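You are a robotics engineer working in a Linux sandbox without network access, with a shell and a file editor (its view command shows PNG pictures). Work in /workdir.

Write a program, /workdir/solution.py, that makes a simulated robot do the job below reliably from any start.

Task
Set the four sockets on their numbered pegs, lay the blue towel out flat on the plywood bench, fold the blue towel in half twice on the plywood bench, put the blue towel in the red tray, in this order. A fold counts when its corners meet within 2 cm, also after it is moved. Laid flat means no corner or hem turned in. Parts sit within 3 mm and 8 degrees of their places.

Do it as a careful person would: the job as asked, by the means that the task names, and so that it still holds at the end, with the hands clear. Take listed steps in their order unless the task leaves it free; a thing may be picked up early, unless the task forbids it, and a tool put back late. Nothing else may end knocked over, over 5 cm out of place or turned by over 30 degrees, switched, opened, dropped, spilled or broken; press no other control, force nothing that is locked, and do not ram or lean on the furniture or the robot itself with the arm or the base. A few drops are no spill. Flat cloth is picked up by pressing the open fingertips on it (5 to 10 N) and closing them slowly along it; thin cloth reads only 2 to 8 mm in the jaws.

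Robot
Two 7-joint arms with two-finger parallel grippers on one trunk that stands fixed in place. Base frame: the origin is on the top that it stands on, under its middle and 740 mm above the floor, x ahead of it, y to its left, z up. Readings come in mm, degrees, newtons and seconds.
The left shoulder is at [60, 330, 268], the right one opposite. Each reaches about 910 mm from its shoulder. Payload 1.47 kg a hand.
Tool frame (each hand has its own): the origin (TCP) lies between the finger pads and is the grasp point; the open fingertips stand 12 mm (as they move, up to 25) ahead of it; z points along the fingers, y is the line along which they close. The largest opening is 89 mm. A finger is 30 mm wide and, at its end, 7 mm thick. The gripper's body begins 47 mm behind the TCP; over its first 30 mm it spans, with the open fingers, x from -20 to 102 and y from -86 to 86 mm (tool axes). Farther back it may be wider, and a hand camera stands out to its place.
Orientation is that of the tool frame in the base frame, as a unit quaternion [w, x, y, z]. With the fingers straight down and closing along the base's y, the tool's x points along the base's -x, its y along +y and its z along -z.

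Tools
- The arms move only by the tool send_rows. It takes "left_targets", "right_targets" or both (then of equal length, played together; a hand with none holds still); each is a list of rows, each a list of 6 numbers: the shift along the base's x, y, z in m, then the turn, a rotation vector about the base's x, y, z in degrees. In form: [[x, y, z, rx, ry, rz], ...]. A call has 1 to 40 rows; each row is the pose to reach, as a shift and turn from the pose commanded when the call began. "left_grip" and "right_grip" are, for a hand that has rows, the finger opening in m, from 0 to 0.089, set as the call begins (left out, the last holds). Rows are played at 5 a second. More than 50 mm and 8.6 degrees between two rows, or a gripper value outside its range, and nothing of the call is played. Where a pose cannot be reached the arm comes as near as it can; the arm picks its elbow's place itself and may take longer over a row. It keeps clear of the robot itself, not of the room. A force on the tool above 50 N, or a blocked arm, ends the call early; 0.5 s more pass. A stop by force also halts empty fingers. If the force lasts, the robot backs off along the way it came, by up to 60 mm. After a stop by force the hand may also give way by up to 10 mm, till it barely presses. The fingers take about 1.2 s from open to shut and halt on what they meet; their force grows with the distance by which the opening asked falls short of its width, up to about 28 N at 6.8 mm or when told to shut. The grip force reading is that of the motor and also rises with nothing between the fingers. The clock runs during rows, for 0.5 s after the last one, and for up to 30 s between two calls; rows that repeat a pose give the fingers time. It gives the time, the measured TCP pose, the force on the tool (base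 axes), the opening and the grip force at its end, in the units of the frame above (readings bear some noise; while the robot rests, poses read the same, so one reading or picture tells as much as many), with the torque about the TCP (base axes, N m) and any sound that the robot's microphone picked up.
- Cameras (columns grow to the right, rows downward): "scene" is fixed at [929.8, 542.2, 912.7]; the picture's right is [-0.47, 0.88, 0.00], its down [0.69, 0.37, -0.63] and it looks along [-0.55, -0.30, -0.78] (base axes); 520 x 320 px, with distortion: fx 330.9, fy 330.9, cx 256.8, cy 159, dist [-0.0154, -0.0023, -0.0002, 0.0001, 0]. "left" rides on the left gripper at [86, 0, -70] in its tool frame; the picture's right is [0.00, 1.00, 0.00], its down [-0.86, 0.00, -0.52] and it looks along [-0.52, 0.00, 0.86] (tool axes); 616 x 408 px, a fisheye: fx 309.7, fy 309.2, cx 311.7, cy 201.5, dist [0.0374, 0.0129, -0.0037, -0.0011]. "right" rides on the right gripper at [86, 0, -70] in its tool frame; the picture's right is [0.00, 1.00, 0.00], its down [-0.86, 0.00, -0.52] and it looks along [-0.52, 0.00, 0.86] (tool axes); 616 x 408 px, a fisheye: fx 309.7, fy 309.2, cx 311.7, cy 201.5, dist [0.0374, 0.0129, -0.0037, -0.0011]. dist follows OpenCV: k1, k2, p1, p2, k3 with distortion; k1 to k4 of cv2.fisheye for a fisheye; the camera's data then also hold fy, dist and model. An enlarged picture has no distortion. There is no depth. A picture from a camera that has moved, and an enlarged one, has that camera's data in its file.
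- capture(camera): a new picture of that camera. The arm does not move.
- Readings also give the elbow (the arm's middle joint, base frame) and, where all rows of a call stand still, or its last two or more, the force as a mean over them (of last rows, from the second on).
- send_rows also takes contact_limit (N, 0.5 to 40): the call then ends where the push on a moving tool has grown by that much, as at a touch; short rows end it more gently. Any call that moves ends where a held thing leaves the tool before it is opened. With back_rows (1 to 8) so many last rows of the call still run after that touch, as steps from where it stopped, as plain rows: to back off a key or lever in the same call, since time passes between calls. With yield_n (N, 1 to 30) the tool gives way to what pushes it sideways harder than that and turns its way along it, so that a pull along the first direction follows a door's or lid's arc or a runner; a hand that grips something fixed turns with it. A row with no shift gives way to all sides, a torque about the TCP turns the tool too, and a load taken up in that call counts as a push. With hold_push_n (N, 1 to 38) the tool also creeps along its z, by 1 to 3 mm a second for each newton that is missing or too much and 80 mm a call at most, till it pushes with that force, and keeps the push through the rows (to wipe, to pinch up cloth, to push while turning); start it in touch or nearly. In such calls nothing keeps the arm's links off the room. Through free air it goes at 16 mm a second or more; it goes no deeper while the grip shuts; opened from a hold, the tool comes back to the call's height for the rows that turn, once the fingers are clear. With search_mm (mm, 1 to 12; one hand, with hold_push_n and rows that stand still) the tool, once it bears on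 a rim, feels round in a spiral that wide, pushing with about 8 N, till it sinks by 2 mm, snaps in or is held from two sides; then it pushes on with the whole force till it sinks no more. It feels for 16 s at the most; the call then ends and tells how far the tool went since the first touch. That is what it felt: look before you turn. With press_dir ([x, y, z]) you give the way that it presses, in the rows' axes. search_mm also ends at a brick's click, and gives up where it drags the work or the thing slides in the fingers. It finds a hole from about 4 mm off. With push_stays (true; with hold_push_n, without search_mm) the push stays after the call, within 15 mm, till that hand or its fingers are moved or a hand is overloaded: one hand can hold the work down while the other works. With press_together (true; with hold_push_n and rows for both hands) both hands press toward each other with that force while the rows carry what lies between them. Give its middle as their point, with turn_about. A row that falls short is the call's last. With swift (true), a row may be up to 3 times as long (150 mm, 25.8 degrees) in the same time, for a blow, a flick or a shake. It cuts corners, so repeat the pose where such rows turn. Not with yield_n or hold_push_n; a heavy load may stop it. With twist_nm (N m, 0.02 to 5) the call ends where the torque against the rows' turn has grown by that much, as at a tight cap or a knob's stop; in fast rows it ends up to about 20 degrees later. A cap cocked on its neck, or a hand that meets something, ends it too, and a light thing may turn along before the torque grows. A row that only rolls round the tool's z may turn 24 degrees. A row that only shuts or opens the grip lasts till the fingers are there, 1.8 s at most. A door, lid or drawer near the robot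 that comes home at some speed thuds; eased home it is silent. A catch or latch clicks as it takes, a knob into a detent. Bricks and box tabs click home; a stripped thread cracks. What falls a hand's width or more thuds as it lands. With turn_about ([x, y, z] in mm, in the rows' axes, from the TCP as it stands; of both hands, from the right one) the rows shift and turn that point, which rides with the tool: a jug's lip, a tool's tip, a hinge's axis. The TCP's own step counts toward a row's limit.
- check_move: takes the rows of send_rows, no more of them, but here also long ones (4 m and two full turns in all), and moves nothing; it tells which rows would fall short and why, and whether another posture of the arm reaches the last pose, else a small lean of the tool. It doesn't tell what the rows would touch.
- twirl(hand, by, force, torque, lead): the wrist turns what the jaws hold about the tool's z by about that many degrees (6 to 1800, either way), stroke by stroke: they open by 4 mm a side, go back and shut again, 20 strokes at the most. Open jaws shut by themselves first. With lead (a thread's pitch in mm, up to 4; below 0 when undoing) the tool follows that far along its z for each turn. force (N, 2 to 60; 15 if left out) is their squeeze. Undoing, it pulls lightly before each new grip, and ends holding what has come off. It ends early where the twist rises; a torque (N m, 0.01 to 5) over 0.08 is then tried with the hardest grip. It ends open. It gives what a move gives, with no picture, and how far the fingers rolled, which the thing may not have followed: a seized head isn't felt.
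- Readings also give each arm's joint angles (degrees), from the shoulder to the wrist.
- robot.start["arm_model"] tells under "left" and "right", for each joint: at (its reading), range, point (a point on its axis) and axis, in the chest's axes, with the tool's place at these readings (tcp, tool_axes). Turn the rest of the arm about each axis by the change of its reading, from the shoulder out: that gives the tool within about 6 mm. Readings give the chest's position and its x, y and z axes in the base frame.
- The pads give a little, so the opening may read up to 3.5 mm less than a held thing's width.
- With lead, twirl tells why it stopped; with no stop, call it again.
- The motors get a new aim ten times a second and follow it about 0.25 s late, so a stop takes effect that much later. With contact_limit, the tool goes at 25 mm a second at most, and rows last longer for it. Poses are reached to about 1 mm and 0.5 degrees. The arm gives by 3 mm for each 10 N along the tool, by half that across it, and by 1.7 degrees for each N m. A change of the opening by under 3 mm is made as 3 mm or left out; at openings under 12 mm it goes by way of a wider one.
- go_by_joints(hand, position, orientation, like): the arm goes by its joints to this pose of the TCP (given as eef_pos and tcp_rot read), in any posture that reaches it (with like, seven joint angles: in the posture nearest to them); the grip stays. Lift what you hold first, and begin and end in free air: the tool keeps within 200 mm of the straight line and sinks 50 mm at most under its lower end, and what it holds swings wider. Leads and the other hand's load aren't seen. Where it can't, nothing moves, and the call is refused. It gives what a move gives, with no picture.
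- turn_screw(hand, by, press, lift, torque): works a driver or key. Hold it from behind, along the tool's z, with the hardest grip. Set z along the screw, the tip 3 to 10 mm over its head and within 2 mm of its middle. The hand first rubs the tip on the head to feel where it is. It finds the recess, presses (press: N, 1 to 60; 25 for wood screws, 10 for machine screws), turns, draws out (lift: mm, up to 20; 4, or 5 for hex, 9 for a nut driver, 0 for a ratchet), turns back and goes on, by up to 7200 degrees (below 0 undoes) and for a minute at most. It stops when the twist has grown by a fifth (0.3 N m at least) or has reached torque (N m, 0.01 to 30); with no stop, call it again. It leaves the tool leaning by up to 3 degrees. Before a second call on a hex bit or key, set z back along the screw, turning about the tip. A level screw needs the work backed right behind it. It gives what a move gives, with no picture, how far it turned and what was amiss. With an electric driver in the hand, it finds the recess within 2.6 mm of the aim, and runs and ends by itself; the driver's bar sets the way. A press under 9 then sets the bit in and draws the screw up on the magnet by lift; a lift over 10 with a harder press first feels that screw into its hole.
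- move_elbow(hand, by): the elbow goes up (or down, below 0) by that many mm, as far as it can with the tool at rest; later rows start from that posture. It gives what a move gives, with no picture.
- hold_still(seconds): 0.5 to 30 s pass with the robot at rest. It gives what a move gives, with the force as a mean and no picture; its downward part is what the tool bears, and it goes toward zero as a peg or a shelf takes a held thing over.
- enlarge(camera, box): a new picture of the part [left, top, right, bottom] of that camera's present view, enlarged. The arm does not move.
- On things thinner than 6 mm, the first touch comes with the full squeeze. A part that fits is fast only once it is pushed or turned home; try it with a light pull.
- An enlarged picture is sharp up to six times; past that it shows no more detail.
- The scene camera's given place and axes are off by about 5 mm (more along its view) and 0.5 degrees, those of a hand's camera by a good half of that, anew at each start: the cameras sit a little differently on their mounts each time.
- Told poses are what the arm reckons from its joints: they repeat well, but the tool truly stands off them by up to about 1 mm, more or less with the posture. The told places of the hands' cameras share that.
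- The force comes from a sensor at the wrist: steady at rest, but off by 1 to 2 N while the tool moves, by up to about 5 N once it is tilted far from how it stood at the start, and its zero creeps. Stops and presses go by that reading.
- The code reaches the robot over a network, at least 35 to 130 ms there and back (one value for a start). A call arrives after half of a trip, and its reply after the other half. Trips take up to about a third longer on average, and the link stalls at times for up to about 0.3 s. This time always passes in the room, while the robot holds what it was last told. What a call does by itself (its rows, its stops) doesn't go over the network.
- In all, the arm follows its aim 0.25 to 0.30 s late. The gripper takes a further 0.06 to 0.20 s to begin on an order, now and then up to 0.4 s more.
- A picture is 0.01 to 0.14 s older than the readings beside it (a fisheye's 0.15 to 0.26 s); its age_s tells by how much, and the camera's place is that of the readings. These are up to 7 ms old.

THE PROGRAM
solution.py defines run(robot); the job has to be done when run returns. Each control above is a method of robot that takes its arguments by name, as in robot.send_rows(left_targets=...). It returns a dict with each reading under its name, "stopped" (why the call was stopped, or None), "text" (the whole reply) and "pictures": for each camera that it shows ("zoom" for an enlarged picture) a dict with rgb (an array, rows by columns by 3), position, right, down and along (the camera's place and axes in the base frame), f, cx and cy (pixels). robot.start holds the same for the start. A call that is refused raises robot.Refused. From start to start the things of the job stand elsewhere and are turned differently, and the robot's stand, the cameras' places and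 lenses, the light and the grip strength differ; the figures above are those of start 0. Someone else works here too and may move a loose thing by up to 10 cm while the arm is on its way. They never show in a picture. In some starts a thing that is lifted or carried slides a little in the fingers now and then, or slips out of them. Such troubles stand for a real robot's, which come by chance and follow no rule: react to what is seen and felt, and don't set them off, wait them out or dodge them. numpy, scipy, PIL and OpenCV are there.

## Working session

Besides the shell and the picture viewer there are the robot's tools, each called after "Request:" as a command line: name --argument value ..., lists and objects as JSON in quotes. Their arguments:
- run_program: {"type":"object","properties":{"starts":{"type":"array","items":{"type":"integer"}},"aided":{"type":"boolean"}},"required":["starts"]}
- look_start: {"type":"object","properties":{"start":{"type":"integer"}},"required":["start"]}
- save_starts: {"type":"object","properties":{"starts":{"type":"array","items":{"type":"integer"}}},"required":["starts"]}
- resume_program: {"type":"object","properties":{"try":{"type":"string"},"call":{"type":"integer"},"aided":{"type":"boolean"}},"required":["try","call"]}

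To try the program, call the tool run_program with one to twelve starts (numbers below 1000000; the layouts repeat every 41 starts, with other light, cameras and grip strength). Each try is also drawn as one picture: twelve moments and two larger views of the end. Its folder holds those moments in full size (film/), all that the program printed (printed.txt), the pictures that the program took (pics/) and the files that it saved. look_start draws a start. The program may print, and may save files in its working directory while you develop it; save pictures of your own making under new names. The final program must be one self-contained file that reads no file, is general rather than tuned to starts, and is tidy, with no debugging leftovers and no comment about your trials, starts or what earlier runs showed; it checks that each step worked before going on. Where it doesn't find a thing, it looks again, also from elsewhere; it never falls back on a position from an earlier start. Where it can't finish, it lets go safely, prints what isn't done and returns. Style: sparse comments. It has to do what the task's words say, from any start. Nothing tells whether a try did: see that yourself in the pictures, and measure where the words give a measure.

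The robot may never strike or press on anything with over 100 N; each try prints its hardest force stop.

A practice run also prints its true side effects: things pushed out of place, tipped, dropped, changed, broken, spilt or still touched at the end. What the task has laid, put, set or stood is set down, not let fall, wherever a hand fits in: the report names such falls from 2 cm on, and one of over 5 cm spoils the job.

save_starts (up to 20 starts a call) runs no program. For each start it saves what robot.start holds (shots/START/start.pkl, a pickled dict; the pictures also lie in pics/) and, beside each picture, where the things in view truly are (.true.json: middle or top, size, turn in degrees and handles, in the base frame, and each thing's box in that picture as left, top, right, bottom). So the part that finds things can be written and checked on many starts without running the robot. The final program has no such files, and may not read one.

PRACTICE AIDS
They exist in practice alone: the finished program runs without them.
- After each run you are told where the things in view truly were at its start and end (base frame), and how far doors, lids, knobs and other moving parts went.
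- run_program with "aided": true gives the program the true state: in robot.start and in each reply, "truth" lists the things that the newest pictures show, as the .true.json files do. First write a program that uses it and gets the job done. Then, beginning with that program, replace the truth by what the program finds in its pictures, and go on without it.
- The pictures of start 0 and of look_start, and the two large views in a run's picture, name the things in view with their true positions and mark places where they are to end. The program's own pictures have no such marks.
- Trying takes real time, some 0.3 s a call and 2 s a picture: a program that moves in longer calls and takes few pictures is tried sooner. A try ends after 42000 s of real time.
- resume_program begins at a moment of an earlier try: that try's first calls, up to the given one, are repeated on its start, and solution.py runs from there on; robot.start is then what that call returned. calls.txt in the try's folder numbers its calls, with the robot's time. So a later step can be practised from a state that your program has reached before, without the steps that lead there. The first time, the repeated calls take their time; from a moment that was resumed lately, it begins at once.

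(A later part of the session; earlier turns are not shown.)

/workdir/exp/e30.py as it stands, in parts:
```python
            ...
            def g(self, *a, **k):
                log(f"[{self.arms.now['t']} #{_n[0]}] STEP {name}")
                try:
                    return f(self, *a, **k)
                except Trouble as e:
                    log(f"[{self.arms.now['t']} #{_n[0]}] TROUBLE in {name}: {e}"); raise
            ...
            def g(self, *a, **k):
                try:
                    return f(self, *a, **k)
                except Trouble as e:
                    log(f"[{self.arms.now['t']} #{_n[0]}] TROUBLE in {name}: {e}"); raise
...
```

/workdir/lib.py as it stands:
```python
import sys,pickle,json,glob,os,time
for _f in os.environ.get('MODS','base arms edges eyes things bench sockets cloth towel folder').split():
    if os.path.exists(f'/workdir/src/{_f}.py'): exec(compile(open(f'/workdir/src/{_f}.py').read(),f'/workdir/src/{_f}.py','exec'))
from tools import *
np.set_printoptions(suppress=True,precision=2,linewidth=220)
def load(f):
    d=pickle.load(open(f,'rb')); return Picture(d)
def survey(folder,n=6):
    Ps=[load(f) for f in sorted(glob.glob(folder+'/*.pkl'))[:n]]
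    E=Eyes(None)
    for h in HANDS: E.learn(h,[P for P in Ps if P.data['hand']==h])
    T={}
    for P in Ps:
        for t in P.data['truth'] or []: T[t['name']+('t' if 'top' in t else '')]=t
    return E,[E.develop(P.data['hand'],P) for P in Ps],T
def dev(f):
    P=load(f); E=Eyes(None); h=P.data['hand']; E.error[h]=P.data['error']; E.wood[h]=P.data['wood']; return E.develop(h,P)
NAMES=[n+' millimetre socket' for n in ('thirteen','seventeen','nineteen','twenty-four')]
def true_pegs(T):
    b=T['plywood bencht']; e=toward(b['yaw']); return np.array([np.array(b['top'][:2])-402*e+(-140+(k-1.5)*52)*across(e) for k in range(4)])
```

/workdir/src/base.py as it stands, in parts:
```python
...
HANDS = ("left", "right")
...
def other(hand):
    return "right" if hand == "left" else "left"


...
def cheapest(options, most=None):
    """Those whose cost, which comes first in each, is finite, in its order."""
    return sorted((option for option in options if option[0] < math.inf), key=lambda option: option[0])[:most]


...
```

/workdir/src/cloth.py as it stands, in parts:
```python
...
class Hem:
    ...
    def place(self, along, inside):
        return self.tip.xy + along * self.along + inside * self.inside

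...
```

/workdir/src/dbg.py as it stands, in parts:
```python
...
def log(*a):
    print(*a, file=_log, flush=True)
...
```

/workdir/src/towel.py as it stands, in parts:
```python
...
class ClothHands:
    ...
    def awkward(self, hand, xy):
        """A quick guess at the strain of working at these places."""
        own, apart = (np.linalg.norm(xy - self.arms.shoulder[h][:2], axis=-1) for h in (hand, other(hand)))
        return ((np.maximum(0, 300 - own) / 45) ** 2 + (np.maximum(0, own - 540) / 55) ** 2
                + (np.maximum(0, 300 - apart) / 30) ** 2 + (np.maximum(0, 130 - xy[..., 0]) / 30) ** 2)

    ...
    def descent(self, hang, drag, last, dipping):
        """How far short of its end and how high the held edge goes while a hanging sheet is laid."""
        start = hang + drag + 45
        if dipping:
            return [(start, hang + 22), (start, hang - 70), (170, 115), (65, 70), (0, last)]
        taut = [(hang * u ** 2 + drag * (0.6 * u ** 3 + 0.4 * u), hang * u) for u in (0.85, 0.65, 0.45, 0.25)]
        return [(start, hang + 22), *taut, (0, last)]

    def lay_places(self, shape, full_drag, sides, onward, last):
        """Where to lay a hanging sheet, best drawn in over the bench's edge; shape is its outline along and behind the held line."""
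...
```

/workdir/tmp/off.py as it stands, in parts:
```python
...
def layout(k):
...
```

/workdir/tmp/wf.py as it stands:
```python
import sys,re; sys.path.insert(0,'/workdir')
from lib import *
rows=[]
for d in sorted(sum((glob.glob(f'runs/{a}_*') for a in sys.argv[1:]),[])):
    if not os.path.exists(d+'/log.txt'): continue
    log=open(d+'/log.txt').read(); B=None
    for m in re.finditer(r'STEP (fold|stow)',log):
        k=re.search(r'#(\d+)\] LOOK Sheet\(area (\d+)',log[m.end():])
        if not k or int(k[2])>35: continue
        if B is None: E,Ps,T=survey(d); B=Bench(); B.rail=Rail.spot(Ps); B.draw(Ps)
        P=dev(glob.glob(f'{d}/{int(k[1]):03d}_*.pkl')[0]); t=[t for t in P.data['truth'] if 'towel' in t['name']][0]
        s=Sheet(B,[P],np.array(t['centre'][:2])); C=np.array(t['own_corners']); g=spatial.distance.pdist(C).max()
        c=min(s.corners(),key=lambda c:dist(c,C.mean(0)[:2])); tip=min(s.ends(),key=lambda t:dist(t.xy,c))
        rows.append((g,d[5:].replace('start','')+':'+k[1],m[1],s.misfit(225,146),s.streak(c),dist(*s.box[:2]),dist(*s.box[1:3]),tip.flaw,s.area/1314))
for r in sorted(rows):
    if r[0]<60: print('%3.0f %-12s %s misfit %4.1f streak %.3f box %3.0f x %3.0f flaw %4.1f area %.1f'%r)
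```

```bash
cd /workdir; for r in 133_start134 133_start140 133_start130; do echo $r; grep -h "HANG T\|^ T " runs/$r/log.txt | cut -c1-170; done; ls runs/133_start134/film runs/133_start134/pics | head -30; grep -h "LOOK" runs/133_start134/log.txt runs/133_start140/log.txt | cut -c1-250
```

```text
133_start134
 T [[336, 171, 1], [485, 219, 1], [446, 275, 27], [248, 153, 1]] 0.25 53.0 01,23,03,12,02,13: [157, 234, 90, 73, 154, 246]
   HANG T [[297, -40, 328], [456, 360, 284], [444, 392, 66], [316, -18, 99]] 0.2 350.0 01,23,03,12,02,13: [433, 431, 231, 221, 526, 444]
 T [[596, 71, 1], [331, 432, 3], [94, 258, 2], [392, -54, 1]] 0.96 27.0 01,23,03,12,02,13: [448, 431, 239, 294, 536, 490]
   HANG T [[580, 68, 284], [322, 412, 282], [275, 400, 68], [566, 87, 91]] 0.18 316.0 01,23,03,12,02,13: [430, 428, 194, 219, 500, 449]
 T [[352, -165, 1], [647, 174, 3], [427, 370, 2], [167, 17, 1]] 0.98 13.0 01,23,03,12,02,13: [449, 438, 260, 295, 540, 505]
   HANG T [[349, -136, 306], [626, 174, 287], [592, 222, 68], [337, -120, 100]] 0.19 323.0 01,23,03,12,02,13: [416, 428, 207, 227, 494, 453]
 T [[367, -176, 1], [649, 176, 3], [417, 354, 2], [177, -13, 1]] 0.96 20.0 01,23,03,12,02,13: [451, 439, 250, 292, 532, 508]
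   HANG T [[372, -146, 290], [633, 172, 291], [602, 198, 70], [344, -144, 110]] 0.21 325.0 01,23,03,12,02,13: [411, 430, 182, 225, 469, 465]
 T [[362, -170, 1], [639, 187, 3], [443, 356, 2], [172, 10, 1]] 0.95 14.0 01,23,03,12,02,13: [452, 439, 262, 259, 532, 499]
 T [[367, -169, 1], [647, 186, 3], [450, 357, 2], [173, 13, 1]] 0.96 14.0 01,23,03,12,02,13: [452, 442, 266, 261, 533, 505]
   HANG T [[293, 500, 341], [450, 100, 286], [378, 66, 121], [346, 308, 166]] 0.17 344.0 01,23,03,12,02,13: [433, 248, 265, 183, 494, 262]
133_start140
 T [[297, 49, 1], [398, 173, 1], [345, 195, 23], [218, 18, 1]] 0.24 50.0 01,23,03,12,02,13: [160, 219, 85, 61, 155, 238]
   HANG T [[466, -200, 341], [335, 200, 275], [351, 193, 67], [487, -160, 164]] 0.13 345.0 01,23,03,12,02,13: [426, 391, 183, 209, 493, 406]
 T [[214, -208, 28], [194, 205, 1], [450, 216, 1], [365, -224, 1]] 0.76 35.0 01,23,03,12,02,13: [414, 448, 154, 256, 486, 462]
   HANG T [[300, -227, 73], [419, 191, 81], [443, 206, 304], [350, -199, 281]] 0.17 316.0 01,23,03,12,02,13: [435, 416, 216, 225, 511, 444]
 T [[181, -214, 1], [224, 208, 1], [486, 225, 3], [471, -226, 1]] 0.98 11.0 01,23,03,12,02,13: [424, 451, 290, 263, 535, 499]
   HANG T [[407, -236, 78], [450, 198, 83], [469, 213, 298], [450, -208, 284]] 0.2 315.0 01,23,03,12,02,13: [436, 422, 212, 216, 504, 453]
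 T [[179, -221, 1], [211, 206, 1], [479, 229, 2], [468, -226, 1]] 0.98 10.0 01,23,03,12,02,13: [428, 455, 289, 269, 541, 503]
   HANG T [[408, -236, 77], [449, 198, 82], [462, 215, 295], [449, -211, 287]] 0.2 315.0 01,23,03,12,02,13: [436, 426, 215, 214, 504, 457]
 T [[180, -221, 1], [211, 206, 1], [478, 229, 2], [468, -226, 1]] 0.98 10.0 01,23,03,12,02,13: [428, 455, 288, 268, 540, 503]
   HANG T [[379, -86, 82], [413, 133, 196], [467, 331, 328], [320, -46, 284]] 0.15 350.0 01,23,03,12,02,13: [249, 407, 214, 244, 492, 220]
133_start130
 T [[342, 88, 1], [489, 168, 1], [450, 202, 24], [233, 94, 1]] 0.26 48.0 01,23,03,12,02,13: [167, 243, 109, 57, 159, 266]
   HANG T [[418, -61, 75], [344, 380, 102], [346, 393, 330], [430, -21, 282]] 0.19 354.0 01,23,03,12,02,13: [448, 425, 211, 228, 526, 448]
 T [[105, -16, 1], [421, 274, 1], [617, 158, 2], [338, -193, 1]] 0.94 26.0 01,23,03,12,02,13: [429, 448, 293, 228, 541, 474]
   HANG T [[290, -173, 78], [583, 165, 83], [590, 152, 293], [334, -169, 286]] 0.21 318.0 01,23,03,12,02,13: [447, 411, 213, 211, 492, 463]
 T [[113, -8, 1], [403, 320, 1], [626, 167, 1], [345, -185, 1]] 0.98 13.0 01,23,03,12,02,13: [438, 450, 292, 270, 542, 508]
   HANG T [[290, -158, 91], [573, 190, 76], [601, 168, 291], [339, -163, 288]] 0.22 321.0 01,23,03,12,02,13: [449, 422, 203, 218, 493, 474]
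 T [[124, 12, 1], [434, 334, 1], [633, 155, 1], [340, -184, 1]] 0.95 22.0 01,23,03,12,02,13: [447, 448, 292, 268, 529, 526]
 T [[124, 12, 1], [434, 334, 1], [640, 148, 1], [340, -184, 1]] 0.96 17.0 01,23,03,12,02,13: [447, 447, 292, 278, 534, 526]
   HANG T [[140, 8, 298], [436, 303, 280], [485, 302, 71], [175, -23, 60]] 0.21 319.0 01,23,03,12,02,13: [418, 449, 243, 215, 507, 472]
 T [[87, 2, 3], [384, 348, 1], [607, 156, 1], [314, -185, 1]] 1.0 7.0 01,23,03,12,02,13: [456, 450, 294, 294, 542, 538]
   HANG T [[227, 169, 31], [237, 174, 33], [458, -13, 30], [455, -14, 31]] 0.04 259.0 01,23,03,12,02,13: [11, 3, 292, 290, 294, 288]
 T [[323, -165, 6], [342, -160, 12], [320, -172, 3], [329, -168, 1]] 0.26 20.0 01,23,03,12,02,13: [21, 10, 8, 27, 8, 19]
 T [[728, 400, 5], [729, 389, 5], [727, 402, 9], [721, 389, 12]] 0.26 24.0 01,23,03,12,02,13: [11, 15, 15, 14, 5, 11]
runs/133_start134/film:
00_0s.png
01_37s.png
02_74s.png
03_109s.png
04_154s.png
05_213s.png
06_266s.png
07_370s.png
08_511s.png
09_632s.png
10_739s.png
11_857s.png

runs/133_start134/pics:
000_left.json
000_left.png
000_right.json
000_right.png
000_scene.json
000_scene.png
003_left.json
003_left.png
005_right.json
005_right.png
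008_left.json
008_left.png
009_right.json
009_right.png
013_left.json
[157.5 #27] LOOK Sheet(area 23.7 box 246x180 hid 0 ([424. 131.] a122 f20) ([468. 191.] a194 f43) ([501. 255.] a78 f13) ([368. 293.] a132 f17) ([293. 248.] a132 f19) ([233. 148.] a89 f4)) misfit [179, 96, 44] faults [19.2 19.3 18.7 18.3]
[365.6 #41] LOOK Sheet(area 95.5 box 455x293 hid 0 ([413. -69.] a122 f12) ([591.  70.] a80 f13) ([331. 429.] a91 f3) ([100. 259.] a89 f4)) misfit [44, 111, 157] faults [1.8 4.1 4.1 0.5]
[426.0 #44] LOOK Sheet(area 97.6 box 455x292 hid 0 ([ 355. -162.] a83 f5) ([643. 174.] a95 f4) ([430. 364.] a90 f4) ([159.  39.] a123 f19) ([159.   2.] a113 f15)) misfit [27, 102, 147] faults [1.2 2.4 2.3 0.5]
[479.8 #47] LOOK Sheet(area 96.4 box 455x292 hid 0 ([ 369. -174.] a93 f4) ([646. 175.] a94 f3) ([418. 348.] a90 f4) ([171.   2.] a115 f20) ([177. -35.] a112 f18)) misfit [27, 95, 139] faults [0.9 2.5 2.5 0.7]
[542.5 #50] LOOK Sheet(area 95.5 box 457x288 hid 0 ([ 365. -167.] a102 f7) ([636. 186.] a98 f4) ([443. 350.] a89 f4) ([165.  -5.] a115 f16)) misfit [25, 92, 132] faults [2.6 1.9 1.9 2.8]
[563.9 #52] LOOK Sheet(area 95.4 box 458x288 hid 0 ([ 369. -166.] a100 f7) ([643. 183.] a96 f5) ([455. 349.] a90 f7) ([165.   1.] a107 f13)) misfit [23, 90, 131] faults [2.5 1.8 1.7 2.6]
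[162.3 #28] LOOK Sheet(area 23.8 box 233x192 hid 0 ([389.  63.] a117 f19) ([396. 135.] a179 f35) ([383. 222.] a85 f10) ([258. 178.] a129 f15) ([205.  99.] a127 f14) ([207.  14.] a106 f7)) misfit [211, 120, 67] faults [21.3 21.4 22.4 21.9]
[414.6 #48] LOOK Sheet(area 75.5 box 443x278 hid 0 ([ 363. -219.] a94 f4) ([446. 215.] a90 f5) ([188. 229.] a101 f15) ([171. 195.] a110 f23) ([ 199. -205.] a52 f26)) misfit [61, 81, 156] faults [2.4 8.3 8.  2.3]
[468.1 #51] LOOK Sheet(area 97.3 box 455x291 hid 0 ([ 467. -223.] a90 f4) ([482. 221.] a98 f4) ([223. 230.] a117 f15) ([ 185. -211.] a90 f4)) misfit [20, 89, 135] faults [1.8 0.7 0.5 1.7]
[527.1 #54] LOOK Sheet(area 98.2 box 454x294 hid 0 ([ 466. -223.] a91 f3) ([475. 225.] a91 f3) ([208. 226.] a114 f16) ([ 183. -218.] a91 f4)) misfit [18, 88, 134] faults [1.6 0.7 0.4 1.2]
[580.0 #57] LOOK Sheet(area 98.1 box 456x290 hid 0 ([ 466. -220.] a88 f6) ([473. 227.] a92 f4) ([208. 226.] a111 f15) ([ 184. -217.] a89 f4)) misfit [18, 88, 134] faults [1.5 0.8 0.6 1.2]
```

```bash
cd /workdir; python3 tmp/wf.py 126 132 | cut -c1-90; grep -h "HALT\|TROUBLE\|STEP\|impossible\|Land" runs/133_start136/log.txt | sed -n '/sockets done/,$p' | grep -v "changed by as much" | cut -c1-330
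```

```text
 10 126_107:70   fold misfit  5.5 streak 0.029 box 235 x 151 flaw  4.8 area 25.7
 11 132_124:62   fold misfit  4.2 streak 0.027 box 233 x 150 flaw  5.0 area 25.6
 13 132_121:64   stow misfit  5.3 streak 0.032 box 235 x 150 flaw  3.0 area 25.6
 13 126_107:74   stow misfit  3.8 streak 0.030 box 232 x 148 flaw  4.2 area 25.1
 13 132_116:49   fold misfit  4.0 streak 0.030 box 232 x 151 flaw  6.4 area 25.7
 13 132_117:53   stow misfit  5.6 streak 0.040 box 234 x 152 flaw  4.6 area 25.7
 14 132_117:49   fold misfit  5.6 streak 0.035 box 233 x 150 flaw  7.1 area 25.6
 14 132_116:53   stow misfit  4.2 streak 0.035 box 230 x 152 flaw  4.5 area 25.6
 14 132_122:55   stow misfit  6.0 streak 0.038 box 231 x 152 flaw  3.6 area 25.7
 14 132_128:49   fold misfit  5.8 streak 0.034 box 234 x 151 flaw  7.0 area 25.8
 14 126_97:42    fold misfit  7.8 streak 0.030 box 237 x 150 flaw  2.8 area 25.7
 14 126_106:45   fold misfit  7.2 streak 0.025 box 235 x 152 flaw  3.5 area 25.9
 16 132_128:53   stow misfit  6.3 streak 0.043 box 232 x 151 flaw  6.3 area 25.6
 16 132_122:51   fold misfit  3.3 streak 0.033 box 230 x 152 flaw  3.4 area 25.5
 17 132_121:60   fold misfit  5.6 streak 0.049 box 234 x 150 flaw  6.9 area 25.5
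 17 132_124:66   stow misfit  5.0 streak 0.028 box 232 x 150 flaw  6.3 area 25.6
 18 126_110:42   fold misfit  5.6 streak 0.030 box 232 x 151 flaw 10.3 area 25.6
 19 126_115:60   fold misfit  6.6 streak 0.036 box 236 x 151 flaw  5.5 area 25.6
 19 126_101:45   fold misfit  5.5 streak 0.029 box 234 x 148 flaw  3.7 area 25.0
 22 126_110:46   stow misfit  5.7 streak 0.035 box 233 x 148 flaw  9.0 area 25.4
 23 126_106:49   stow misfit  3.8 streak 0.046 box 229 x 150 flaw  5.7 area 25.0
 23 126_101:49   stow misfit  4.6 streak 0.060 box 234 x 150 flaw  5.4 area 25.5
 27 126_97:46    stow misfit  4.9 streak 0.036 box 234 x 153 flaw  5.7 area 26.2
 31 126_115:64   stow misfit  4.2 streak 0.073 box 232 x 154 flaw  5.6 area 25.4
 32 132_126:55   fold misfit  8.1 streak 0.168 box 240 x 155 flaw 10.5 area 26.5
 34 132_119:54   fold misfit 11.1 streak 0.083 box 236 x 159 flaw 11.1 area 26.6
[142.2 #26] STEP sockets done
[187.5 #35] STEP gather
[187.5 #35] STEP catch
[218.9 #38] STEP catch
[260.8 #41 cpu0.9] lay  -> Land([460. 140.] 90 n [ 1. -0.])
[260.8 #41] STEP take_peak
[267.8 #42] STEP catch
[315.4 #45 cpu1.2] lay  -> Land([460. 140.] 90 n [ 1. -0.])
[315.4 #45] STEP take_peak
[323.5 #46] STEP catch
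[369.2 #49 cpu1.3] lay  -> Land([460. 140.] 90 n [ 1. -0.])
[369.2 #49] STEP take_peak
[380.7 #50] STEP catch
[441.4 #56 cpu1.2] lay  -> Land([460. 140.] 90 n [ 1. -0.])
[441.4 #56] STEP take_peak
[448.4 #57] STEP catch
[496.1 #60 cpu1.3] lay  -> Land([460. 140.] 90 n [ 1. -0.])
[496.1 #60] STEP take_peak
[508.1 #61] STEP catch
[554.4 #64 cpu0.8] lay  -> Land([460. 140.] 90 n [ 1. -0.])
[554.4 #64] STEP take_peak
[564.6 #65] TROUBLE in gather: no corner lies open
[564.6 #65] STEP gather
[564.6 #65] STEP catch
   impossible {'left': '[460.  393.8  31.   90.    0.    0. ]', 'right': '[ 460.  -113.8   31.   -90.     0.     0. ]'} row 5: the arm would meet the robot's body; short by 20.0 mm and 0.0 d
   impossible {'left': '[460.  393.8  31.   90.    0.    0. ]', 'right': '[ 460.  -113.8   31.   -90.     0.     0. ]'} row 4: the arm would meet the robot's body; short by 52.0 mm and 0.0 d
   impossible {'left': '[460.  353.8  31.   90.    0.    0. ]', 'right': '[ 460.  -153.8   31.   -90.     0.     0. ]'} row 3: the arm would meet the robot's body; short by 4.0 mm and 0.0 de
   impossible {'left': '[460.  353.8  31.   90.    0.    0. ]', 'right': '[ 460.  -153.8   31.   -90.     0.     0. ]'} row 4: the arm would meet the robot's body; short by 5.0 mm and 0.0 de
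   impossible {'left': '[355.9 290.   31.  100.    0.    0. ]', 'right': '[ 444.1 -210.    31.   -80.     0.     0. ]'} row 4: joint 3, 7 at its end (1 is at the shoulder); short by 11.0 mm 
   impossible {'left': '[355.9 250.   31.  100.    0.    0. ]', 'right': '[ 444.1 -250.    31.   -80.     0.     0. ]'} row 4: joint 3, 7 at its end (1 is at the shoulder); short by 19.0 mm 
   impossible {'left': '[444.1 330.   31.   80.    0.    0. ]', 'right': '[ 355.9 -170.    31.  -100.     0.     0. ]'} row 4: the arm would meet the robot's body; short by 21.0 mm and 1.0 d
   impossible {'left': '[444.1 370.   31.   80.    0.    0. ]', 'right': '[ 355.9 -130.    31.  -100.     0.     0. ]'} row 4: the arm would meet the robot's body; short by 25.0 mm and 1.0 d
   impossible {'left': '[444.1 370.   31.   80.    0.    0. ]', 'right': '[ 355.9 -130.    31.  -100.     0.     0. ]'} row 3: the arm would meet the robot's body; short by 20.0 mm and 1.0 d
   HALT right hand out of reach, approached as far as the arm can   l t 613.7 [306.2 298.6  31.4] [70. -0. -0.] F [ 0.5 -0.5  1.2] w 2.0 26.8 q [-133   22  129  172  -37   28  102] ez 552.0
   HALT right hand out of reach, approached as far as the arm can   r t 613.7 [ 139.5 -175.3   41.1] [-110.   -5.   -9.] F [-0.3 -0.7 -0.2] w 1.7 26.8 q [ 42 -34  30 178  24  45 156] ez 537.0
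[613.7 #68] TROUBLE in gather: a move was cut short: right hand out of reach, approached as far as the arm can
[616.4 #68] STEP gather
[616.4 #68] STEP catch
[664.8 #71 cpu0.8] lay  -> Land([460. 140.] 90 n [ 1. -0.])
[664.8 #71] STEP take_peak
[706.4 #73 cpu1.0] lay  -> Land([220.   0.] 90 n [-1.  0.])
[706.4 #73] STEP unpinch
   HALT left hand out of reach, approached as far as the arm can   l t 712.7 [207.5 202.   26.9] [107.  -5.   4.] F [ 0.5 -0.1 -0.4] w 39.9 0.1 q [-119   26  151  178  -24   33  162] ez 552.0
   HALT left hand out of reach, approached as far as the arm can   r t 712.7 [ 203.8 -206.1   25.8] [123.  -4.  -4.] F [0.4 1.3 4.6] w 40.9 0.8 q [ 42 -25  -2 180  -1  31 -82] ez 554.9
[731.3 #74] STEP spread
   HALT stopped in row 6 (right hand): the held thing left the tool; the commanded pose is now the measured one   l t 761.3 [240.8 192.2 306.8] [-34.   0.   0.] F [ 0.   0.1 -0.5] w 2.3 26.6 q [ 23 -52   9 144   7  88  -6] ez 489.9
   HALT stopped in row 6 (right hand): the held thing left the tool; the commanded pose is now the measured one   r t 761.3 [ 294.3 -195.3  306.7] [46.  0. -0.] F [ 0.3 -0.5 -0.2] w 0.0 17.4 q [ 23 -42   5 139   3  83 -19] ez 521.0
[761.3 #76] TROUBLE in spread: a move was cut short: stopped in row 6 (right hand): the held thing left the tool; the commanded pose is now the measured one
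[801.7 #78] STEP gather
[801.7 #78] STEP catch
[843.8 #82] STEP catch
[887.9 #85 cpu0.7] lay  -> Land([460. 140.] 90 n [ 1. -0.])
[887.9 #85] STEP take_peak
[932.6 #87 cpu0.6] lay  -> Land([220.   0.] 90 n [-1.  0.])
[932.6 #87] STEP unpinch
TROUBLE end late
```

```bash
cd /workdir; grep -h "PEEK T" runs/133_start136/log.txt | cut -c1-170; H=300 python3 looks.py 5 133_136:42,46,50,57,61,65,72,86 133_140:39,46
```

```text
   PEEK T [[433, -131, 5], [278, 237, 1], [460, 413, 36], [370, 87, 4]] 0.41 39.0 01,23,03,12,02,13: [399, 340, 227, 256, 546, 176]
   PEEK T [[460, -129, 42], [279, 240, 1], [503, 396, 0], [266, 27, 4]] 0.54 45.0 01,23,03,12,02,13: [413, 439, 252, 273, 528, 213]
   PEEK T [[429, -126, 1], [269, 245, 1], [460, 406, 41], [287, 37, 3]] 0.51 44.0 01,23,03,12,02,13: [404, 409, 216, 253, 534, 209]
   PEEK T [[460, -127, 42], [275, 240, 1], [497, 400, 6], [263, 28, 5]] 0.54 44.0 01,23,03,12,02,13: [413, 439, 253, 274, 530, 212]
   PEEK T [[429, -130, 1], [266, 240, 1], [459, 405, 38], [285, 32, 5]] 0.52 44.0 01,23,03,12,02,13: [404, 413, 217, 257, 537, 209]
   PEEK T [[461, -134, 28], [406, 164, 1], [450, 409, 1], [300, 2, 5]] 0.39 55.0 01,23,03,12,02,13: [304, 434, 212, 249, 544, 194]
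   PEEK T [[452, -121, 5], [364, 287, 1], [459, 413, 39], [313, 26, 3]] 0.39 46.0 01,23,03,12,02,13: [417, 415, 202, 162, 535, 266]
   PEEK T [[461, 411, 39], [285, 43, 8], [423, -122, 11], [304, 243, 1]] 0.49 42.0 01,23,03,12,02,13: [409, 384, 233, 215, 535, 201]
```

View /workdir/tmp/m.png

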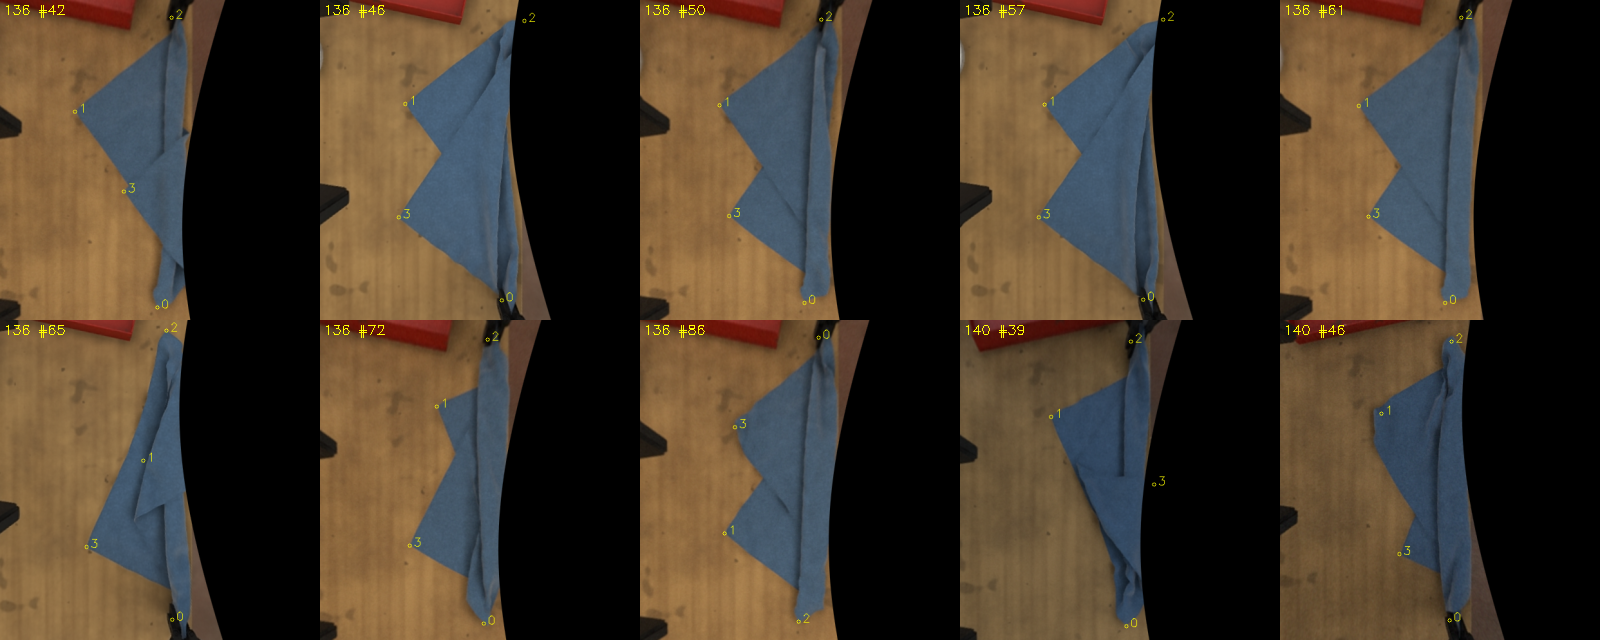

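```bash
cd /workdir; cat > tmp/cy.py <<'E'
import sys,re,glob,numpy as np
def C(l): return np.array(eval(re.search(r'(\[\[.*\]\])',l)[1]),float)
N=np.linalg.norm
R=[]
for d in sorted(sum((glob.glob(f'runs/{a}_*') for a in sys.argv[1:]),[])):
    L=open(d+'/log.txt').read().split('\n'); on=False; catch=False
    for i,l in enumerate(L):
        m=re.search(r'Land\(\[(.*?)\] (\d+) n \[(.*?)\]',l)
        if m: n=np.array(m[3].split(),float)
        if 'TAIL [[' in l: T=C(l); g=re.search(r'd[\d.]+ \[(.*?)\]',L[i-1]); g=g and float(g[1].split()[0])
        m=re.search(r"': 0\}  (\w) t [\d.]+ \[(.*?)\] \[(.*?)\]",l)
        if m and catch: yaw=float(m[3].split()[0]); s=1 if m[1]=='l' else -1
        if re.search('STEP (catch|gather)',l):
            catch=True
            if on: R[-1].append('miss')
            on=False
        if 'STEP take_peak' in l: 
            on=True; catch=False; v=T[1]-T[0]
            R.append(['B' if n[0]>0 else 'A', d[5:].replace('start','').ljust(8),'L' if s>0 else 'R','yaw %3.0f'%(yaw*s),'pl %3.0f'%((g*s-yaw*s+90)%180-90),'short@ %4.0f'%((np.degrees(np.arctan2(v[1],v[0]))*s+180)%360-180),'rel %4.0f'%((np.degrees(np.arctan2(v[1],v[0]))*s-yaw*s+180)%360-180),'r%3.0f'%N(v[:2])])
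        if 'PEEK T' in l and on:
            c=C(l); k=int(c[:,2].argmax()); R[-1].append('long %3.0f short %3.0f'%((c[k]-c[k^1])[:2]@n,(c[k]-c[3-k])[:2]@n))
        if 'HANG T' in l and on:
            h=C(l); k=int(h[:,2].argmax()); z=(h[3-k]-h[k])[2]; R[-1].append(('GOOD' if z<-265 else 'TWIST')+' %.0f'%z); on=False
for r in sorted(R,key=lambda r:(r[0],float(r[6][4:]))): print(*r)
E
python3 tmp/cy.py 126 132 133
```

```text
A 126_114  L yaw  90 pl  15 short@  -85 rel -175 r 87 long 215 short 154 TWIST -217
A 132_119  L yaw  90 pl  10 short@  -85 rel -175 r103 long 210 short 152 TWIST -212
A 126_104  R yaw  40 pl   0 short@ -130 rel -170 r 82 long 187 short 167 miss
A 133_130  L yaw  95 pl  10 short@  -74 rel -169 r 61 long 191 short 158 TWIST -228
A 132_127  R yaw  40 pl  -5 short@ -128 rel -168 r 71 long 119 short 149 TWIST -224
A 132_119  L yaw  30 pl  -5 short@ -134 rel -164 r 78 long  86 short 136 miss
A 132_123  R yaw  75 pl   5 short@  -86 rel -161 r 49 long -34 short 153 miss
A 133_132  L yaw  85 pl  20 short@  -75 rel -160 r 84 long 208 short 197 GOOD -286
A 132_118  L yaw  20 pl  -5 short@ -139 rel -159 r 85 long  89 short 145 miss
A 126_104  R yaw  90 pl  15 short@  -67 rel -157 r 56 long 186 short 167 miss
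A 132_126  L yaw  20 pl -10 short@ -136 rel -156 r 80 long 123 short 169 miss
A 133_138  R yaw  90 pl  15 short@  -64 rel -154 r 93 long 185 short  84 TWIST -213
A 126_110  R yaw  85 pl  25 short@  -66 rel -151 r 85 long 214 short 167 TWIST -231
A 133_134  L yaw  20 pl  -5 short@ -131 rel -151 r 76 long  79 short 162 miss
A 133_138  L yaw  70 pl   5 short@  -78 rel -148 r 53 long  21 short 166 miss
A 132_127  L yaw  80 pl  30 short@  -65 rel -145 r148 long 167 short 194 miss
A 132_116  R yaw  20 pl  -5 short@ -123 rel -143 r 77 long 208 short 187 GOOD -288
A 132_121  L yaw  70 pl   5 short@  -60 rel -130 r 40 long 177 short  89 TWIST -222
A 133_130  L yaw  35 pl  -5 short@  -95 rel -130 r116 long  92 short 162 miss
A 133_139  L yaw  80 pl  25 short@  -50 rel -130 r 84 long 224 short 191 miss
A 133_139  L yaw  40 pl   0 short@  -86 rel -126 r172 long 211 short 203 GOOD -276
A 132_118  L yaw  45 pl   0 short@  -74 rel -119 r 93 long  41 short 162 miss
A 133_135  R yaw  20 pl -10 short@  -99 rel -119 r134 long 165 short 180 GOOD -289
A 126_115  R yaw  40 pl  -5 short@  -71 rel -111 r101 long 183 short 197 GOOD -294
A 132_119  R yaw  20 pl -30 short@  -89 rel -109 r 85 long 174 short 179 miss
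A 132_128  L yaw  35 pl  -5 short@  -72 rel -107 r151 long 204 short 200 TWIST -253
A 132_127  R yaw  40 pl   0 short@  -51 rel  -91 r 51 long -39 short 162 miss
A 126_114  R yaw  65 pl   0 short@  -18 rel  -83 r 92 long  64 short 190 miss
A 133_137  R yaw  50 pl   0 short@  -33 rel  -83 r 98 long 208 short 194 GOOD -289
A 133_132  R yaw  20 pl -30 short@  -62 rel  -82 r115 long 213 short 212 GOOD -275
A 132_118  R yaw  20 pl -10 short@  -56 rel  -76 r 70 long 161 short 128 miss
A 132_122  R yaw  20 pl -10 short@  -53 rel  -73 r109 long 211 short 195 GOOD -292
A 133_141  R yaw  20 pl -15 short@  -47 rel  -67 r 98 long 201 short 191 GOOD -291
A 126_106  L yaw  40 pl  -5 short@  -26 rel  -66 r110 long 217 short 198 GOOD -288
A 132_127  R yaw  50 pl   0 short@  -15 rel  -65 r 88 long 180 short 177 miss
A 133_134  L yaw  50 pl   0 short@   -4 rel  -54 r 67 long 176 short 195 miss
A 132_126  R yaw  40 pl   0 short@  -12 rel  -52 r 40 long 174 short  28 TWIST -203
A 132_118  R yaw  30 pl  -5 short@  -21 rel  -51 r 77 long 158 short 142 miss
A 126_107  L yaw  80 pl  15 short@   30 rel  -50 r 90 long 190 short 183 TWIST -235
A 132_118  L yaw  25 pl  -5 short@  -15 rel  -40 r 42 long 131 short 150 miss
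A 133_135  L yaw  20 pl -25 short@  -15 rel  -35 r 74 long -13 short 165 miss
A 126_98   L yaw  20 pl  -5 short@   -4 rel  -24 r 60 long 162 short 123 TWIST -69
A 132_126  R yaw  20 pl -25 short@   -3 rel  -23 r 45 long 166 short 182 GOOD -284
A 132_121  R yaw  85 pl  30 short@   78 rel   -7 r 69 long 176 short 201 miss
A 126_115  R yaw  60 pl   0 short@   57 rel   -3 r 84 long  83 short 201 miss
A 133_133  R yaw  85 pl  30 short@   90 rel    5 r 21 long 139 short 213 miss
A 132_127  L yaw  70 pl   5 short@  112 rel   42 r 70 long 178 short  15 TWIST -177
A 132_127  L yaw  85 pl  10 short@  139 rel   54 r 77 long 165 short 203 miss
A 133_134  R yaw  90 pl  30 short@  150 rel   60 r 20 long 188 short 164 miss
A 126_115  L yaw  90 pl  10 short@  171 rel   81 r135 long 175 short 149 TWIST -226
A 126_98   L yaw  20 pl -30 short@  110 rel   90 r 90 long 188 short  22 TWIST -230
A 126_98   L yaw  20 pl -30 short@  111 rel   91 r  9 long 175 short 166 GOOD -277
A 132_123  L yaw  70 pl   5 short@  164 rel   94 r 73 long 133 short 183 miss
A 132_119  R yaw  95 pl  20 short@ -168 rel   97 r109 long 170 short 143 TWIST -230
A 133_132  R yaw  20 pl -15 short@  119 rel   99 r 50 long  49 short 123 miss
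A 132_123  L yaw  40 pl   0 short@  153 rel  113 r 65 long 177 short -14 TWIST -133
A 126_104  R yaw  95 pl  10 short@ -150 rel  115 r101 long 185 short 146 TWIST -224
A 132_126  R yaw  70 pl   5 short@ -169 rel  121 r120 long 108 short  87 TWIST -212
A 132_117  R yaw  65 pl   0 short@ -172 rel  123 r100 long 206 short 188 GOOD -279
A 133_131  R yaw  40 pl   0 short@  163 rel  123 r 37 long 133 short -60 TWIST -214
A 132_123  L yaw  80 pl   5 short@ -154 rel  126 r 88 long 149 short  93 TWIST -217
A 132_119  R yaw  90 pl  25 short@ -140 rel  130 r111 long 104 short 185 miss
A 126_104  L yaw  70 pl   5 short@ -158 rel  132 r110 long 129 short  80 TWIST -210
A 126_104  L yaw  95 pl  15 short@ -129 rel  136 r 93 long 139 short 181 miss
A 132_123  L yaw  95 pl  25 short@ -129 rel  136 r144 long 186 short 115 TWIST -216
A 126_104  L yaw  95 pl  15 short@ -127 rel  138 r101 long 154 short 177 miss
A 133_134  R yaw  70 pl   5 short@ -148 rel  142 r 91 long 175 short 151 TWIST -229
A 133_130  R yaw  85 pl  30 short@ -132 rel  143 r 66 long 166 short 183 miss
A 126_104  L yaw  90 pl  30 short@ -126 rel  144 r 57 long 156 short 178 miss
A 126_104  R yaw  90 pl  25 short@ -124 rel  146 r 60 long 196 short 160 miss
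A 132_124  L yaw  90 pl   5 short@ -124 rel  146 r 89 long 204 short 154 TWIST -224
A 126_101  R yaw  70 pl   5 short@ -138 rel  152 r 52 long 200 short 176 GOOD -291
A 132_119  L yaw  90 pl  10 short@ -117 rel  153 r 94 long 129 short  93 TWIST -225
A 132_118  R yaw  70 pl   5 short@ -135 rel  155 r105 long 164 short 151 TWIST -231
A 126_107  R yaw  90 pl  30 short@ -112 rel  158 r160 long 147 short 190 miss
A 132_126  L yaw  20 pl -15 short@ -176 rel  164 r 73 long 194 short 180 miss
A 126_97   L yaw  85 pl  25 short@ -107 rel  168 r 76 long 209 short 182 GOOD -291
A 133_139  R yaw  45 pl   0 short@ -143 rel  172 r 45 long 204 short 223 GOOD -288
A 126_115  R yaw  85 pl  20 short@ -101 rel  174 r 38 long 176 short 158 miss
A 133_134  L yaw  85 pl  20 short@  -99 rel  176 r 18 long 174 short 185 TWIST -175
A 133_133  L yaw  90 pl   5 short@  -92 rel  178 r 98 long 208 short 167 TWIST -229
B 133_136  R yaw  65 pl   0 short@ -114 rel -179 r 37 long  55 short 161 miss
B 133_136  L yaw  50 pl   0 short@ -126 rel -176 r100 long 176 short 157 TWIST -157
B 133_140  R yaw  80 pl  20 short@  -73 rel -153 r 38 long 166 short 201 miss
B 133_140  L yaw  25 pl  -5 short@ -122 rel -147 r 52 long 159 short 125 miss
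B 133_140  L yaw  50 pl   0 short@  -74 rel -124 r 74 long -43 short 150 miss
B 133_140  L yaw  50 pl   0 short@  -68 rel -118 r 50 long 158 short 127 TWIST -132
B 133_136  L yaw  75 pl  20 short@  -30 rel -105 r 86 long 173 short 191 miss
B 133_136  L yaw  80 pl  30 short@  -18 rel  -98 r 73 long 174 short 193 miss
B 133_136  L yaw  35 pl  -5 short@  -53 rel  -88 r 81 long 146 short  95 TWIST -173
B 133_140  R yaw  20 pl  -5 short@   -4 rel  -24 r 77 long 128 short  94 TWIST -177
B 133_140  L yaw  60 pl   0 short@   66 rel    6 r 73 long 143 short 179 miss
B 133_140  R yaw  50 pl   0 short@   58 rel    8 r 15 long 137 short 191 miss
B 133_136  R yaw  75 pl   5 short@  176 rel  101 r 96 long 185 short 197 miss
B 133_136  L yaw  85 pl  25 short@ -138 rel  137 r 50 long  90 short 182 miss
B 133_136  R yaw  90 pl   5 short@ -120 rel  150 r 81 long 181 short 194 miss
```

```bash
cd /workdir/tmp; cat > land2.py <<'E'
from off import *
for k in (0,4,10,6,13,17,21,30):
    F=layout(k); H=F.hands; H.line=lambda:(None,90,508); half=279
    for hand in HANDS:
        def onward(place): return H.awkward(other(hand), place(-110 * F.worker.side(hand), 110))
        out=[]
        for side in (-1,1):
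            for c,p in cheapest(H.lay_places([(half, -15), (120, 220), (-120, 220), (-half, -15)], 50,[side],onward,7),2):
                out.append('%d: %4.1f %s a%d drag%d dip%d'%(side,c,p.end.round().astype(int).tolist(),p.angle,p.descent[0][0]-265,len(p.descent)==5))
        print(k,F.stand,hand[0],' | '.join(out))
E
python3 land2.py; cd ..; sed -n '/def strain/,/^$/p;/def stretch/,/^$/p;/def astray/,/^$/p;/def lift_elbow/,/^$/p;/def possible/,/^$/p;/def follow/,/^$/p;/def attempt/,/^$/p' src/arms.py; grep -l "Land(\[[12]..\. .* n \[-1" runs/1[012]*/log.txt | head -20
```

```text
0 A l -1:  1.5 [460, 20] a50 drag50 dip0 | -1:  3.1 [460, 20] a50 drag5 dip0 | 1:  0.6 [280, 140] a80 drag50 dip0 | 1:  1.1 [320, 140] a90 drag50 dip0
0 A r -1:  1.5 [460, 20] a50 drag50 dip0 | -1:  3.1 [460, 20] a50 drag5 dip0 | 1:  0.6 [280, 140] a80 drag50 dip0 | 1:  1.1 [320, 140] a90 drag50 dip0
4 A l -1:  1.5 [480, 20] a50 drag50 dip0 | -1:  2.5 [440, 20] a50 drag50 dip0 | 1:  0.1 [220, 240] a70 drag50 dip0 | 1:  0.2 [300, 160] a80 drag50 dip0
4 A r -1:  1.5 [480, 20] a50 drag50 dip0 | -1:  2.5 [440, 20] a50 drag50 dip0 | 1:  0.1 [220, 240] a70 drag50 dip0 | 1:  0.2 [300, 160] a80 drag50 dip0
10 A l -1:  1.8 [460, 0] a50 drag50 dip0 | -1:  3.4 [460, 0] a50 drag5 dip0 | 1:  1.9 [300, 120] a90 drag50 dip0 | 1:  2.5 [280, 120] a80 drag50 dip0
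10 A r -1:  1.8 [460, 0] a50 drag50 dip0 | -1:  3.4 [460, 0] a50 drag5 dip0 | 1:  1.9 [300, 120] a90 drag50 dip0 | 1:  2.5 [280, 120] a80 drag50 dip0
6 B l -1:  5.0 [440, -100] a90 drag50 dip0 | -1:  5.0 [400, -100] a100 drag50 dip0 | 1:  4.8 [240, -60] a90 drag50 dip1 | 1:  5.9 [240, -20] a90 drag50 dip1
6 B r -1:  4.6 [400, -100] a100 drag50 dip0 | -1:  5.0 [440, -100] a90 drag50 dip0 | 1:  4.8 [240, -60] a90 drag50 dip1 | 1:  5.9 [240, -20] a90 drag50 dip1
13 B l -1:  4.4 [400, 120] a80 drag50 dip0 | -1:  4.7 [440, 120] a90 drag50 dip0 | 1:  3.1 [240, 100] a90 drag50 dip1 | 1:  4.8 [240, 60] a90 drag50 dip1
13 B r -1:  4.8 [440, 120] a90 drag50 dip0 | -1:  4.8 [460, 160] a90 drag50 dip0 | 1:  3.1 [240, 100] a90 drag50 dip1 | 1:  4.8 [240, 60] a90 drag50 dip1
17 B l -1:  5.2 [400, 80] a80 drag50 dip0 | -1:  5.6 [400, 80] a80 drag5 dip0 | 1:  6.0 [260, 40] a90 drag50 dip1 | 1:  7.6 [220, 120] a50 drag50 dip0
17 B r -1:  5.4 [400, 80] a80 drag50 dip0 | -1:  5.6 [440, 80] a90 drag50 dip0 | 1:  6.0 [260, 40] a90 drag50 dip1 | 1:  7.6 [220, 120] a50 drag50 dip0
21 B l -1:  3.0 [440, 160] a90 drag50 dip0 | -1:  3.5 [400, 140] a80 drag50 dip0 | 1:  4.0 [240, 80] a90 drag50 dip1 | 1:  4.9 [220, 120] a60 drag50 dip0
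21 B r -1:  3.3 [440, 160] a90 drag50 dip0 | -1:  4.0 [460, 200] a90 drag50 dip0 | 1:  4.0 [240, 80] a90 drag50 dip1 | 1:  4.9 [220, 120] a60 drag50 dip0
30 B l -1:  7.3 [460, -20] a90 drag50 dip0 | -1:  7.8 [460, -20] a90 drag5 dip0 | 1: 13.3 [240, -80] a140 drag50 dip0 | 1: 13.3 [240, 80] a40 drag50 dip0
30 B r -1:  7.3 [460, -20] a90 drag50 dip0 | -1:  7.8 [460, -20] a90 drag5 dip0 | 1: 13.3 [240, -80] a140 drag50 dip0 | 1: 13.3 [240, 80] a40 drag50 dip0
    def stretch(self, hand, p):
        wrist = self.wrist(hand, p)
        if wrist[2] < 0 and math.hypot(*wrist[:2]) < 300:
            wrist[2] = 0
        return float(np.linalg.norm(wrist))

    def strain(self, hand, p):
        """How awkward a pose is for the arm."""
        (bend, twist), stretch = self.wrist_angles(hand, p), self.stretch(hand, p)
        apart = min(self.radius(other(hand), p[:3] + swing(p[4:]).apply(UP * back)) for back in (80, 247))
        if twist > 205 or not 130 < stretch < 665 or apart < 228 or abs(heading(self.wrist(hand, p))) > 135:
            return math.inf
        excess = ((26 - bend) / 3, (twist - 150) / 8, (190 - stretch) / 25, (stretch - 570) / 40, (280 - apart) / 30)
        return (twist / 100) ** 2 + sum(max(0, e) ** 2 for e in excess) + math.hypot(*p[4:]) / 30

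    def astray(self, hand):
        """Whether the upper arm has rolled so far that rows may soon lead nowhere."""
        return abs(self.joints(hand)[2]) > 65

    def lift_elbow(self, hand):
        if self.astray(hand):
            with contextlib.suppress(self.robot.Refused):
                self.note(self.robot.move_elbow(hand=hand, by=200))

    def possible(self, ways):
        if self.clashes(self.tracks(ways, 240)):
            return False
        here = {h: self.aim[h] for h in ways}
        tracks = {h: [] for h in ways}
        for leg in zip(*ways.values()):
            if all(np.allclose(p, here[h]) for h, p in zip(ways, leg)):
                continue
            count = 1 + int(max(np.abs(p - here[h])[3:].sum() for h, p in zip(ways, leg)) / 60)
            for h, p in zip(ways, leg):
                tracks[h] += list(np.linspace(here[h], p, count + 1)[1:])
                here[h] = p
        if not any(tracks.values()):
            return True
        picks = np.unique(np.linspace(0, max(map(len, tracks.values())) - 1, 40).round().astype(int))
        try:
            reply = self.robot.check_move(**{h + "_targets": self.rows(h, np.array(t)[picks]) for h, t in tracks.items()})
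        except self.robot.Refused:
            return False
        return not any("fall short" in key for key in reply)

    def attempt(self, ways, speed=240.0, grips=None, **options):
        tracks = self.tracks(ways, speed)
        if self.clashes(tracks):
            return "the hands would touch"
        while True:
            total = len(next(iter(tracks.values())))
            count = 1
            while count < min(40, total) and all(
                    np.abs(t[count][3:] - self.aim[h][3:]).sum() < 170 for h, t in tracks.items()):
                count += 1
            halt = self.send({h: t[:count] for h, t in tracks.items()}, grips, **options)
            if halt or count == total:
                return halt
            tracks, grips = {h: t[count:] for h, t in tracks.items()}, None

    def follow(self, ways, **options):
        halt = self.attempt(ways, **options)
        if halt:
            raise Trouble("a move was cut short: " + halt)

runs/105_start7/log.txt
runs/107_start1/log.txt
runs/107_start13/log.txt
runs/107_start17/log.txt
runs/107_start21/log.txt
runs/107_start26/log.txt
runs/107_start6/log.txt
runs/119_start1/log.txt
runs/119_start12/log.txt
runs/119_start13/log.txt
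runs/119_start17/log.txt
runs/119_start21/log.txt
runs/119_start6/log.txt
runs/119_start9/log.txt
runs/123_start52/log.txt
runs/123_start54/log.txt
runs/123_start55/log.txt
runs/123_start70/log.txt
runs/123_start71/log.txt
runs/123_start9/log.txt
```

```bash
cd /workdir; python3 sum.py 119 | grep -E "start(6|13|17|21|30) " | cut -c1-400; python3 sum.py 123 | grep -E "start(54|71) " | cut -c1-400;  python3 sum.py 126 | grep -E "start(99|103|112) " | cut -c1-400; python3 sum.py 132 | grep -E "start(129) " | cut -c1-400; for s in 119_start6 119_start13 119_start17 119_start21 123_start54 123_start71; do echo $s; grep -h "Land(\|HALT" runs/$s/log.txt | grep -v "changed by as" | sed 's/.*Land//' | cut -c1-60 | uniq | tr '\n' ' '; echo; done; python3 tmp/cy.py 119 123 2>&1 | grep -E "^B|119_(6|13|17|21) |123_(54|71) " | sort -k1,2 | cut -c1-22,58-
```

```text
119_start13 S@301 #36:25% GM M unpinch #50:96%/f1.0 flatten #52:98%/f0.6 fold #56:26%/m5/g[8,14,19,7,9,12] stow #60:24%/m18/g[19,15,21,15,8,9] DONE END 750.0
119_start17 S@157 #34:24% GM M unpinch #48:96%/f1.5 flatten #50:99%/f0.7 fold #54:25%/m4/g[10,9,15,9,12,8] stow #58:26%/m9/g[13,6,10,14,8,8] DONE END 602.7
119_start21 S@167 #34:25% GM M M unpinch #63:81% spread unpinch #66:98%/f0.9 fold #70:25%/m5/g[5,7,9,4,6,5] stow #74:25%/m8/g[11,19,24,3,14,19] DONE END 741.7
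119_start6 S@120 #27:24% GM M unpinch #47:97%/f1.0 flatten #49:97%/f0.6 fold #53:25%/m5/g[5,8,15,9,10,10] stow #57:25%/m5/g[12,6,7,13,4,7] DONE END 583.4
123_start54 S@117 #27:25% GM M unpinch #44:54% GM M unpinch #61:91%/f2.7 flatten #63:92%/f2.7 flatten #65:93%/f2.5 flatten #67:94%/f2.5 spread !T slipped! GM M M unpinch !end late! END 994.4
123_start71 S@132 #27:26% GM M M unpinch #54:65% GM M unpinch #74:95%/f2.5 flatten #76:95%/f0.9 fold #80:26%/m10/g[10,35,37,20,27,29] GM M M unpinch !end late! END 1070.1
132_start129 !socket 13! END 264.0
119_start6
([ 460. -100.] 90 n [ 1. -0.]) ([220.   0.] 90 n [-1.  0.])    HALT right hand out of reach, approached as far as the ar 
119_start13
   HALT stopped in row 14 (right hand): the held thing left     HALT stopped in row 8 (right hand): the held thing left t    HALT stopped in row 3 (right hand): it sank and bears aga ([460. 160.] 90 n [ 1. -0.]) ([460. 140.] 90 n [ 1. -0.]) ([220.   0.] 90 n [-1.  0.])    HALT left hand out of reach, approached as far as the arm 
119_start17
   HALT stopped in row 8 (right hand): the arm was blocked ( ([460.  80.] 90 n [ 1. -0.]) ([220.   0.] 90 n [-1.  0.])    HALT left hand out of reach, approached as far as the arm 
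119_start21
([460. 180.] 90 n [ 1. -0.]) ([220.   0.] 90 n [-1.  0.]) ([440.   0.] 90 n [ 1. -0.]) 
123_start54
([460. 140.] 90 n [ 1. -0.]) ([220.   0.] 90 n [-1.  0.]) ([460. 140.] 90 n [ 1. -0.]) ([220.   0.] 90 n [-1.  0.]) ([460. 140.] 90 n [ 1. -0.]) ([260. 100.] 90 n [-1.  0.]) ([440.  40.] 90 n [ 1. -0.]) 
123_start71
   HALT stopped in row 3 (right hand): it sank and bears aga ([480. -40.] 90 n [ 1. -0.]) ([220.   0.] 90 n [-1.  0.]) ([480. -40.] 90 n [ 1. -0.]) ([220.   0.] 90 n [-1.  0.]) ([460. -20.] 90 n [ 1. -0.]) ([480. -40.] 90 n [ 1. -0.]) ([220.   0.] 90 n [-1.  0.]) 
A 123_54   L yaw  60 pg 144 short  87 TWIST -201
B 119_13   L yaw  20 pg 177 short 162 miss
B 119_13   R yaw  90 pg 168 short 191 GOOD -287
B 119_17   L yaw  20 pg  30 short 163 miss
B 119_17   R yaw  20 pg 171 short 164 TWIST -228
B 119_21   L yaw  40 pg 122 short 161 miss
B 119_21   R yaw  20 pg 146 short 198 miss
B 119_21   R yaw  30 pg 152 short 109 TWIST -185
B 119_6    L yaw  45 pg 163 short 193 GOOD -290
B 119_6    R yaw  65 pg 184 short 220 miss
B 123_54   L yaw  20 pg 180 short 168 miss
B 123_54   L yaw  65 pg 163 short  56 miss
B 123_54   L yaw  95 pg 210 short 162 miss
B 123_54   R yaw  20 pg 160 short 145 TWIST -114
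B 123_54   R yaw  25 pg 144 short 143 TWIST -213
B 123_54   R yaw  70 pg 188 short 209 miss
B 123_71   L yaw  20 pg 153 short  34 TWIST -107
B 123_71   L yaw  35 pg 152 short 146 TWIST -226
B 123_71   L yaw  45 pg 174 short 191 GOOD -284
B 123_71   L yaw  60 pg  31 short 154 miss
B 123_71   L yaw  75 pg 181 short 193 miss
B 123_71   R yaw  20 pg 153 short 182 miss
B 123_71   R yaw  85 pg 103 short 152 miss
B 123_71   R yaw  95 pg 156 short 150 miss
```

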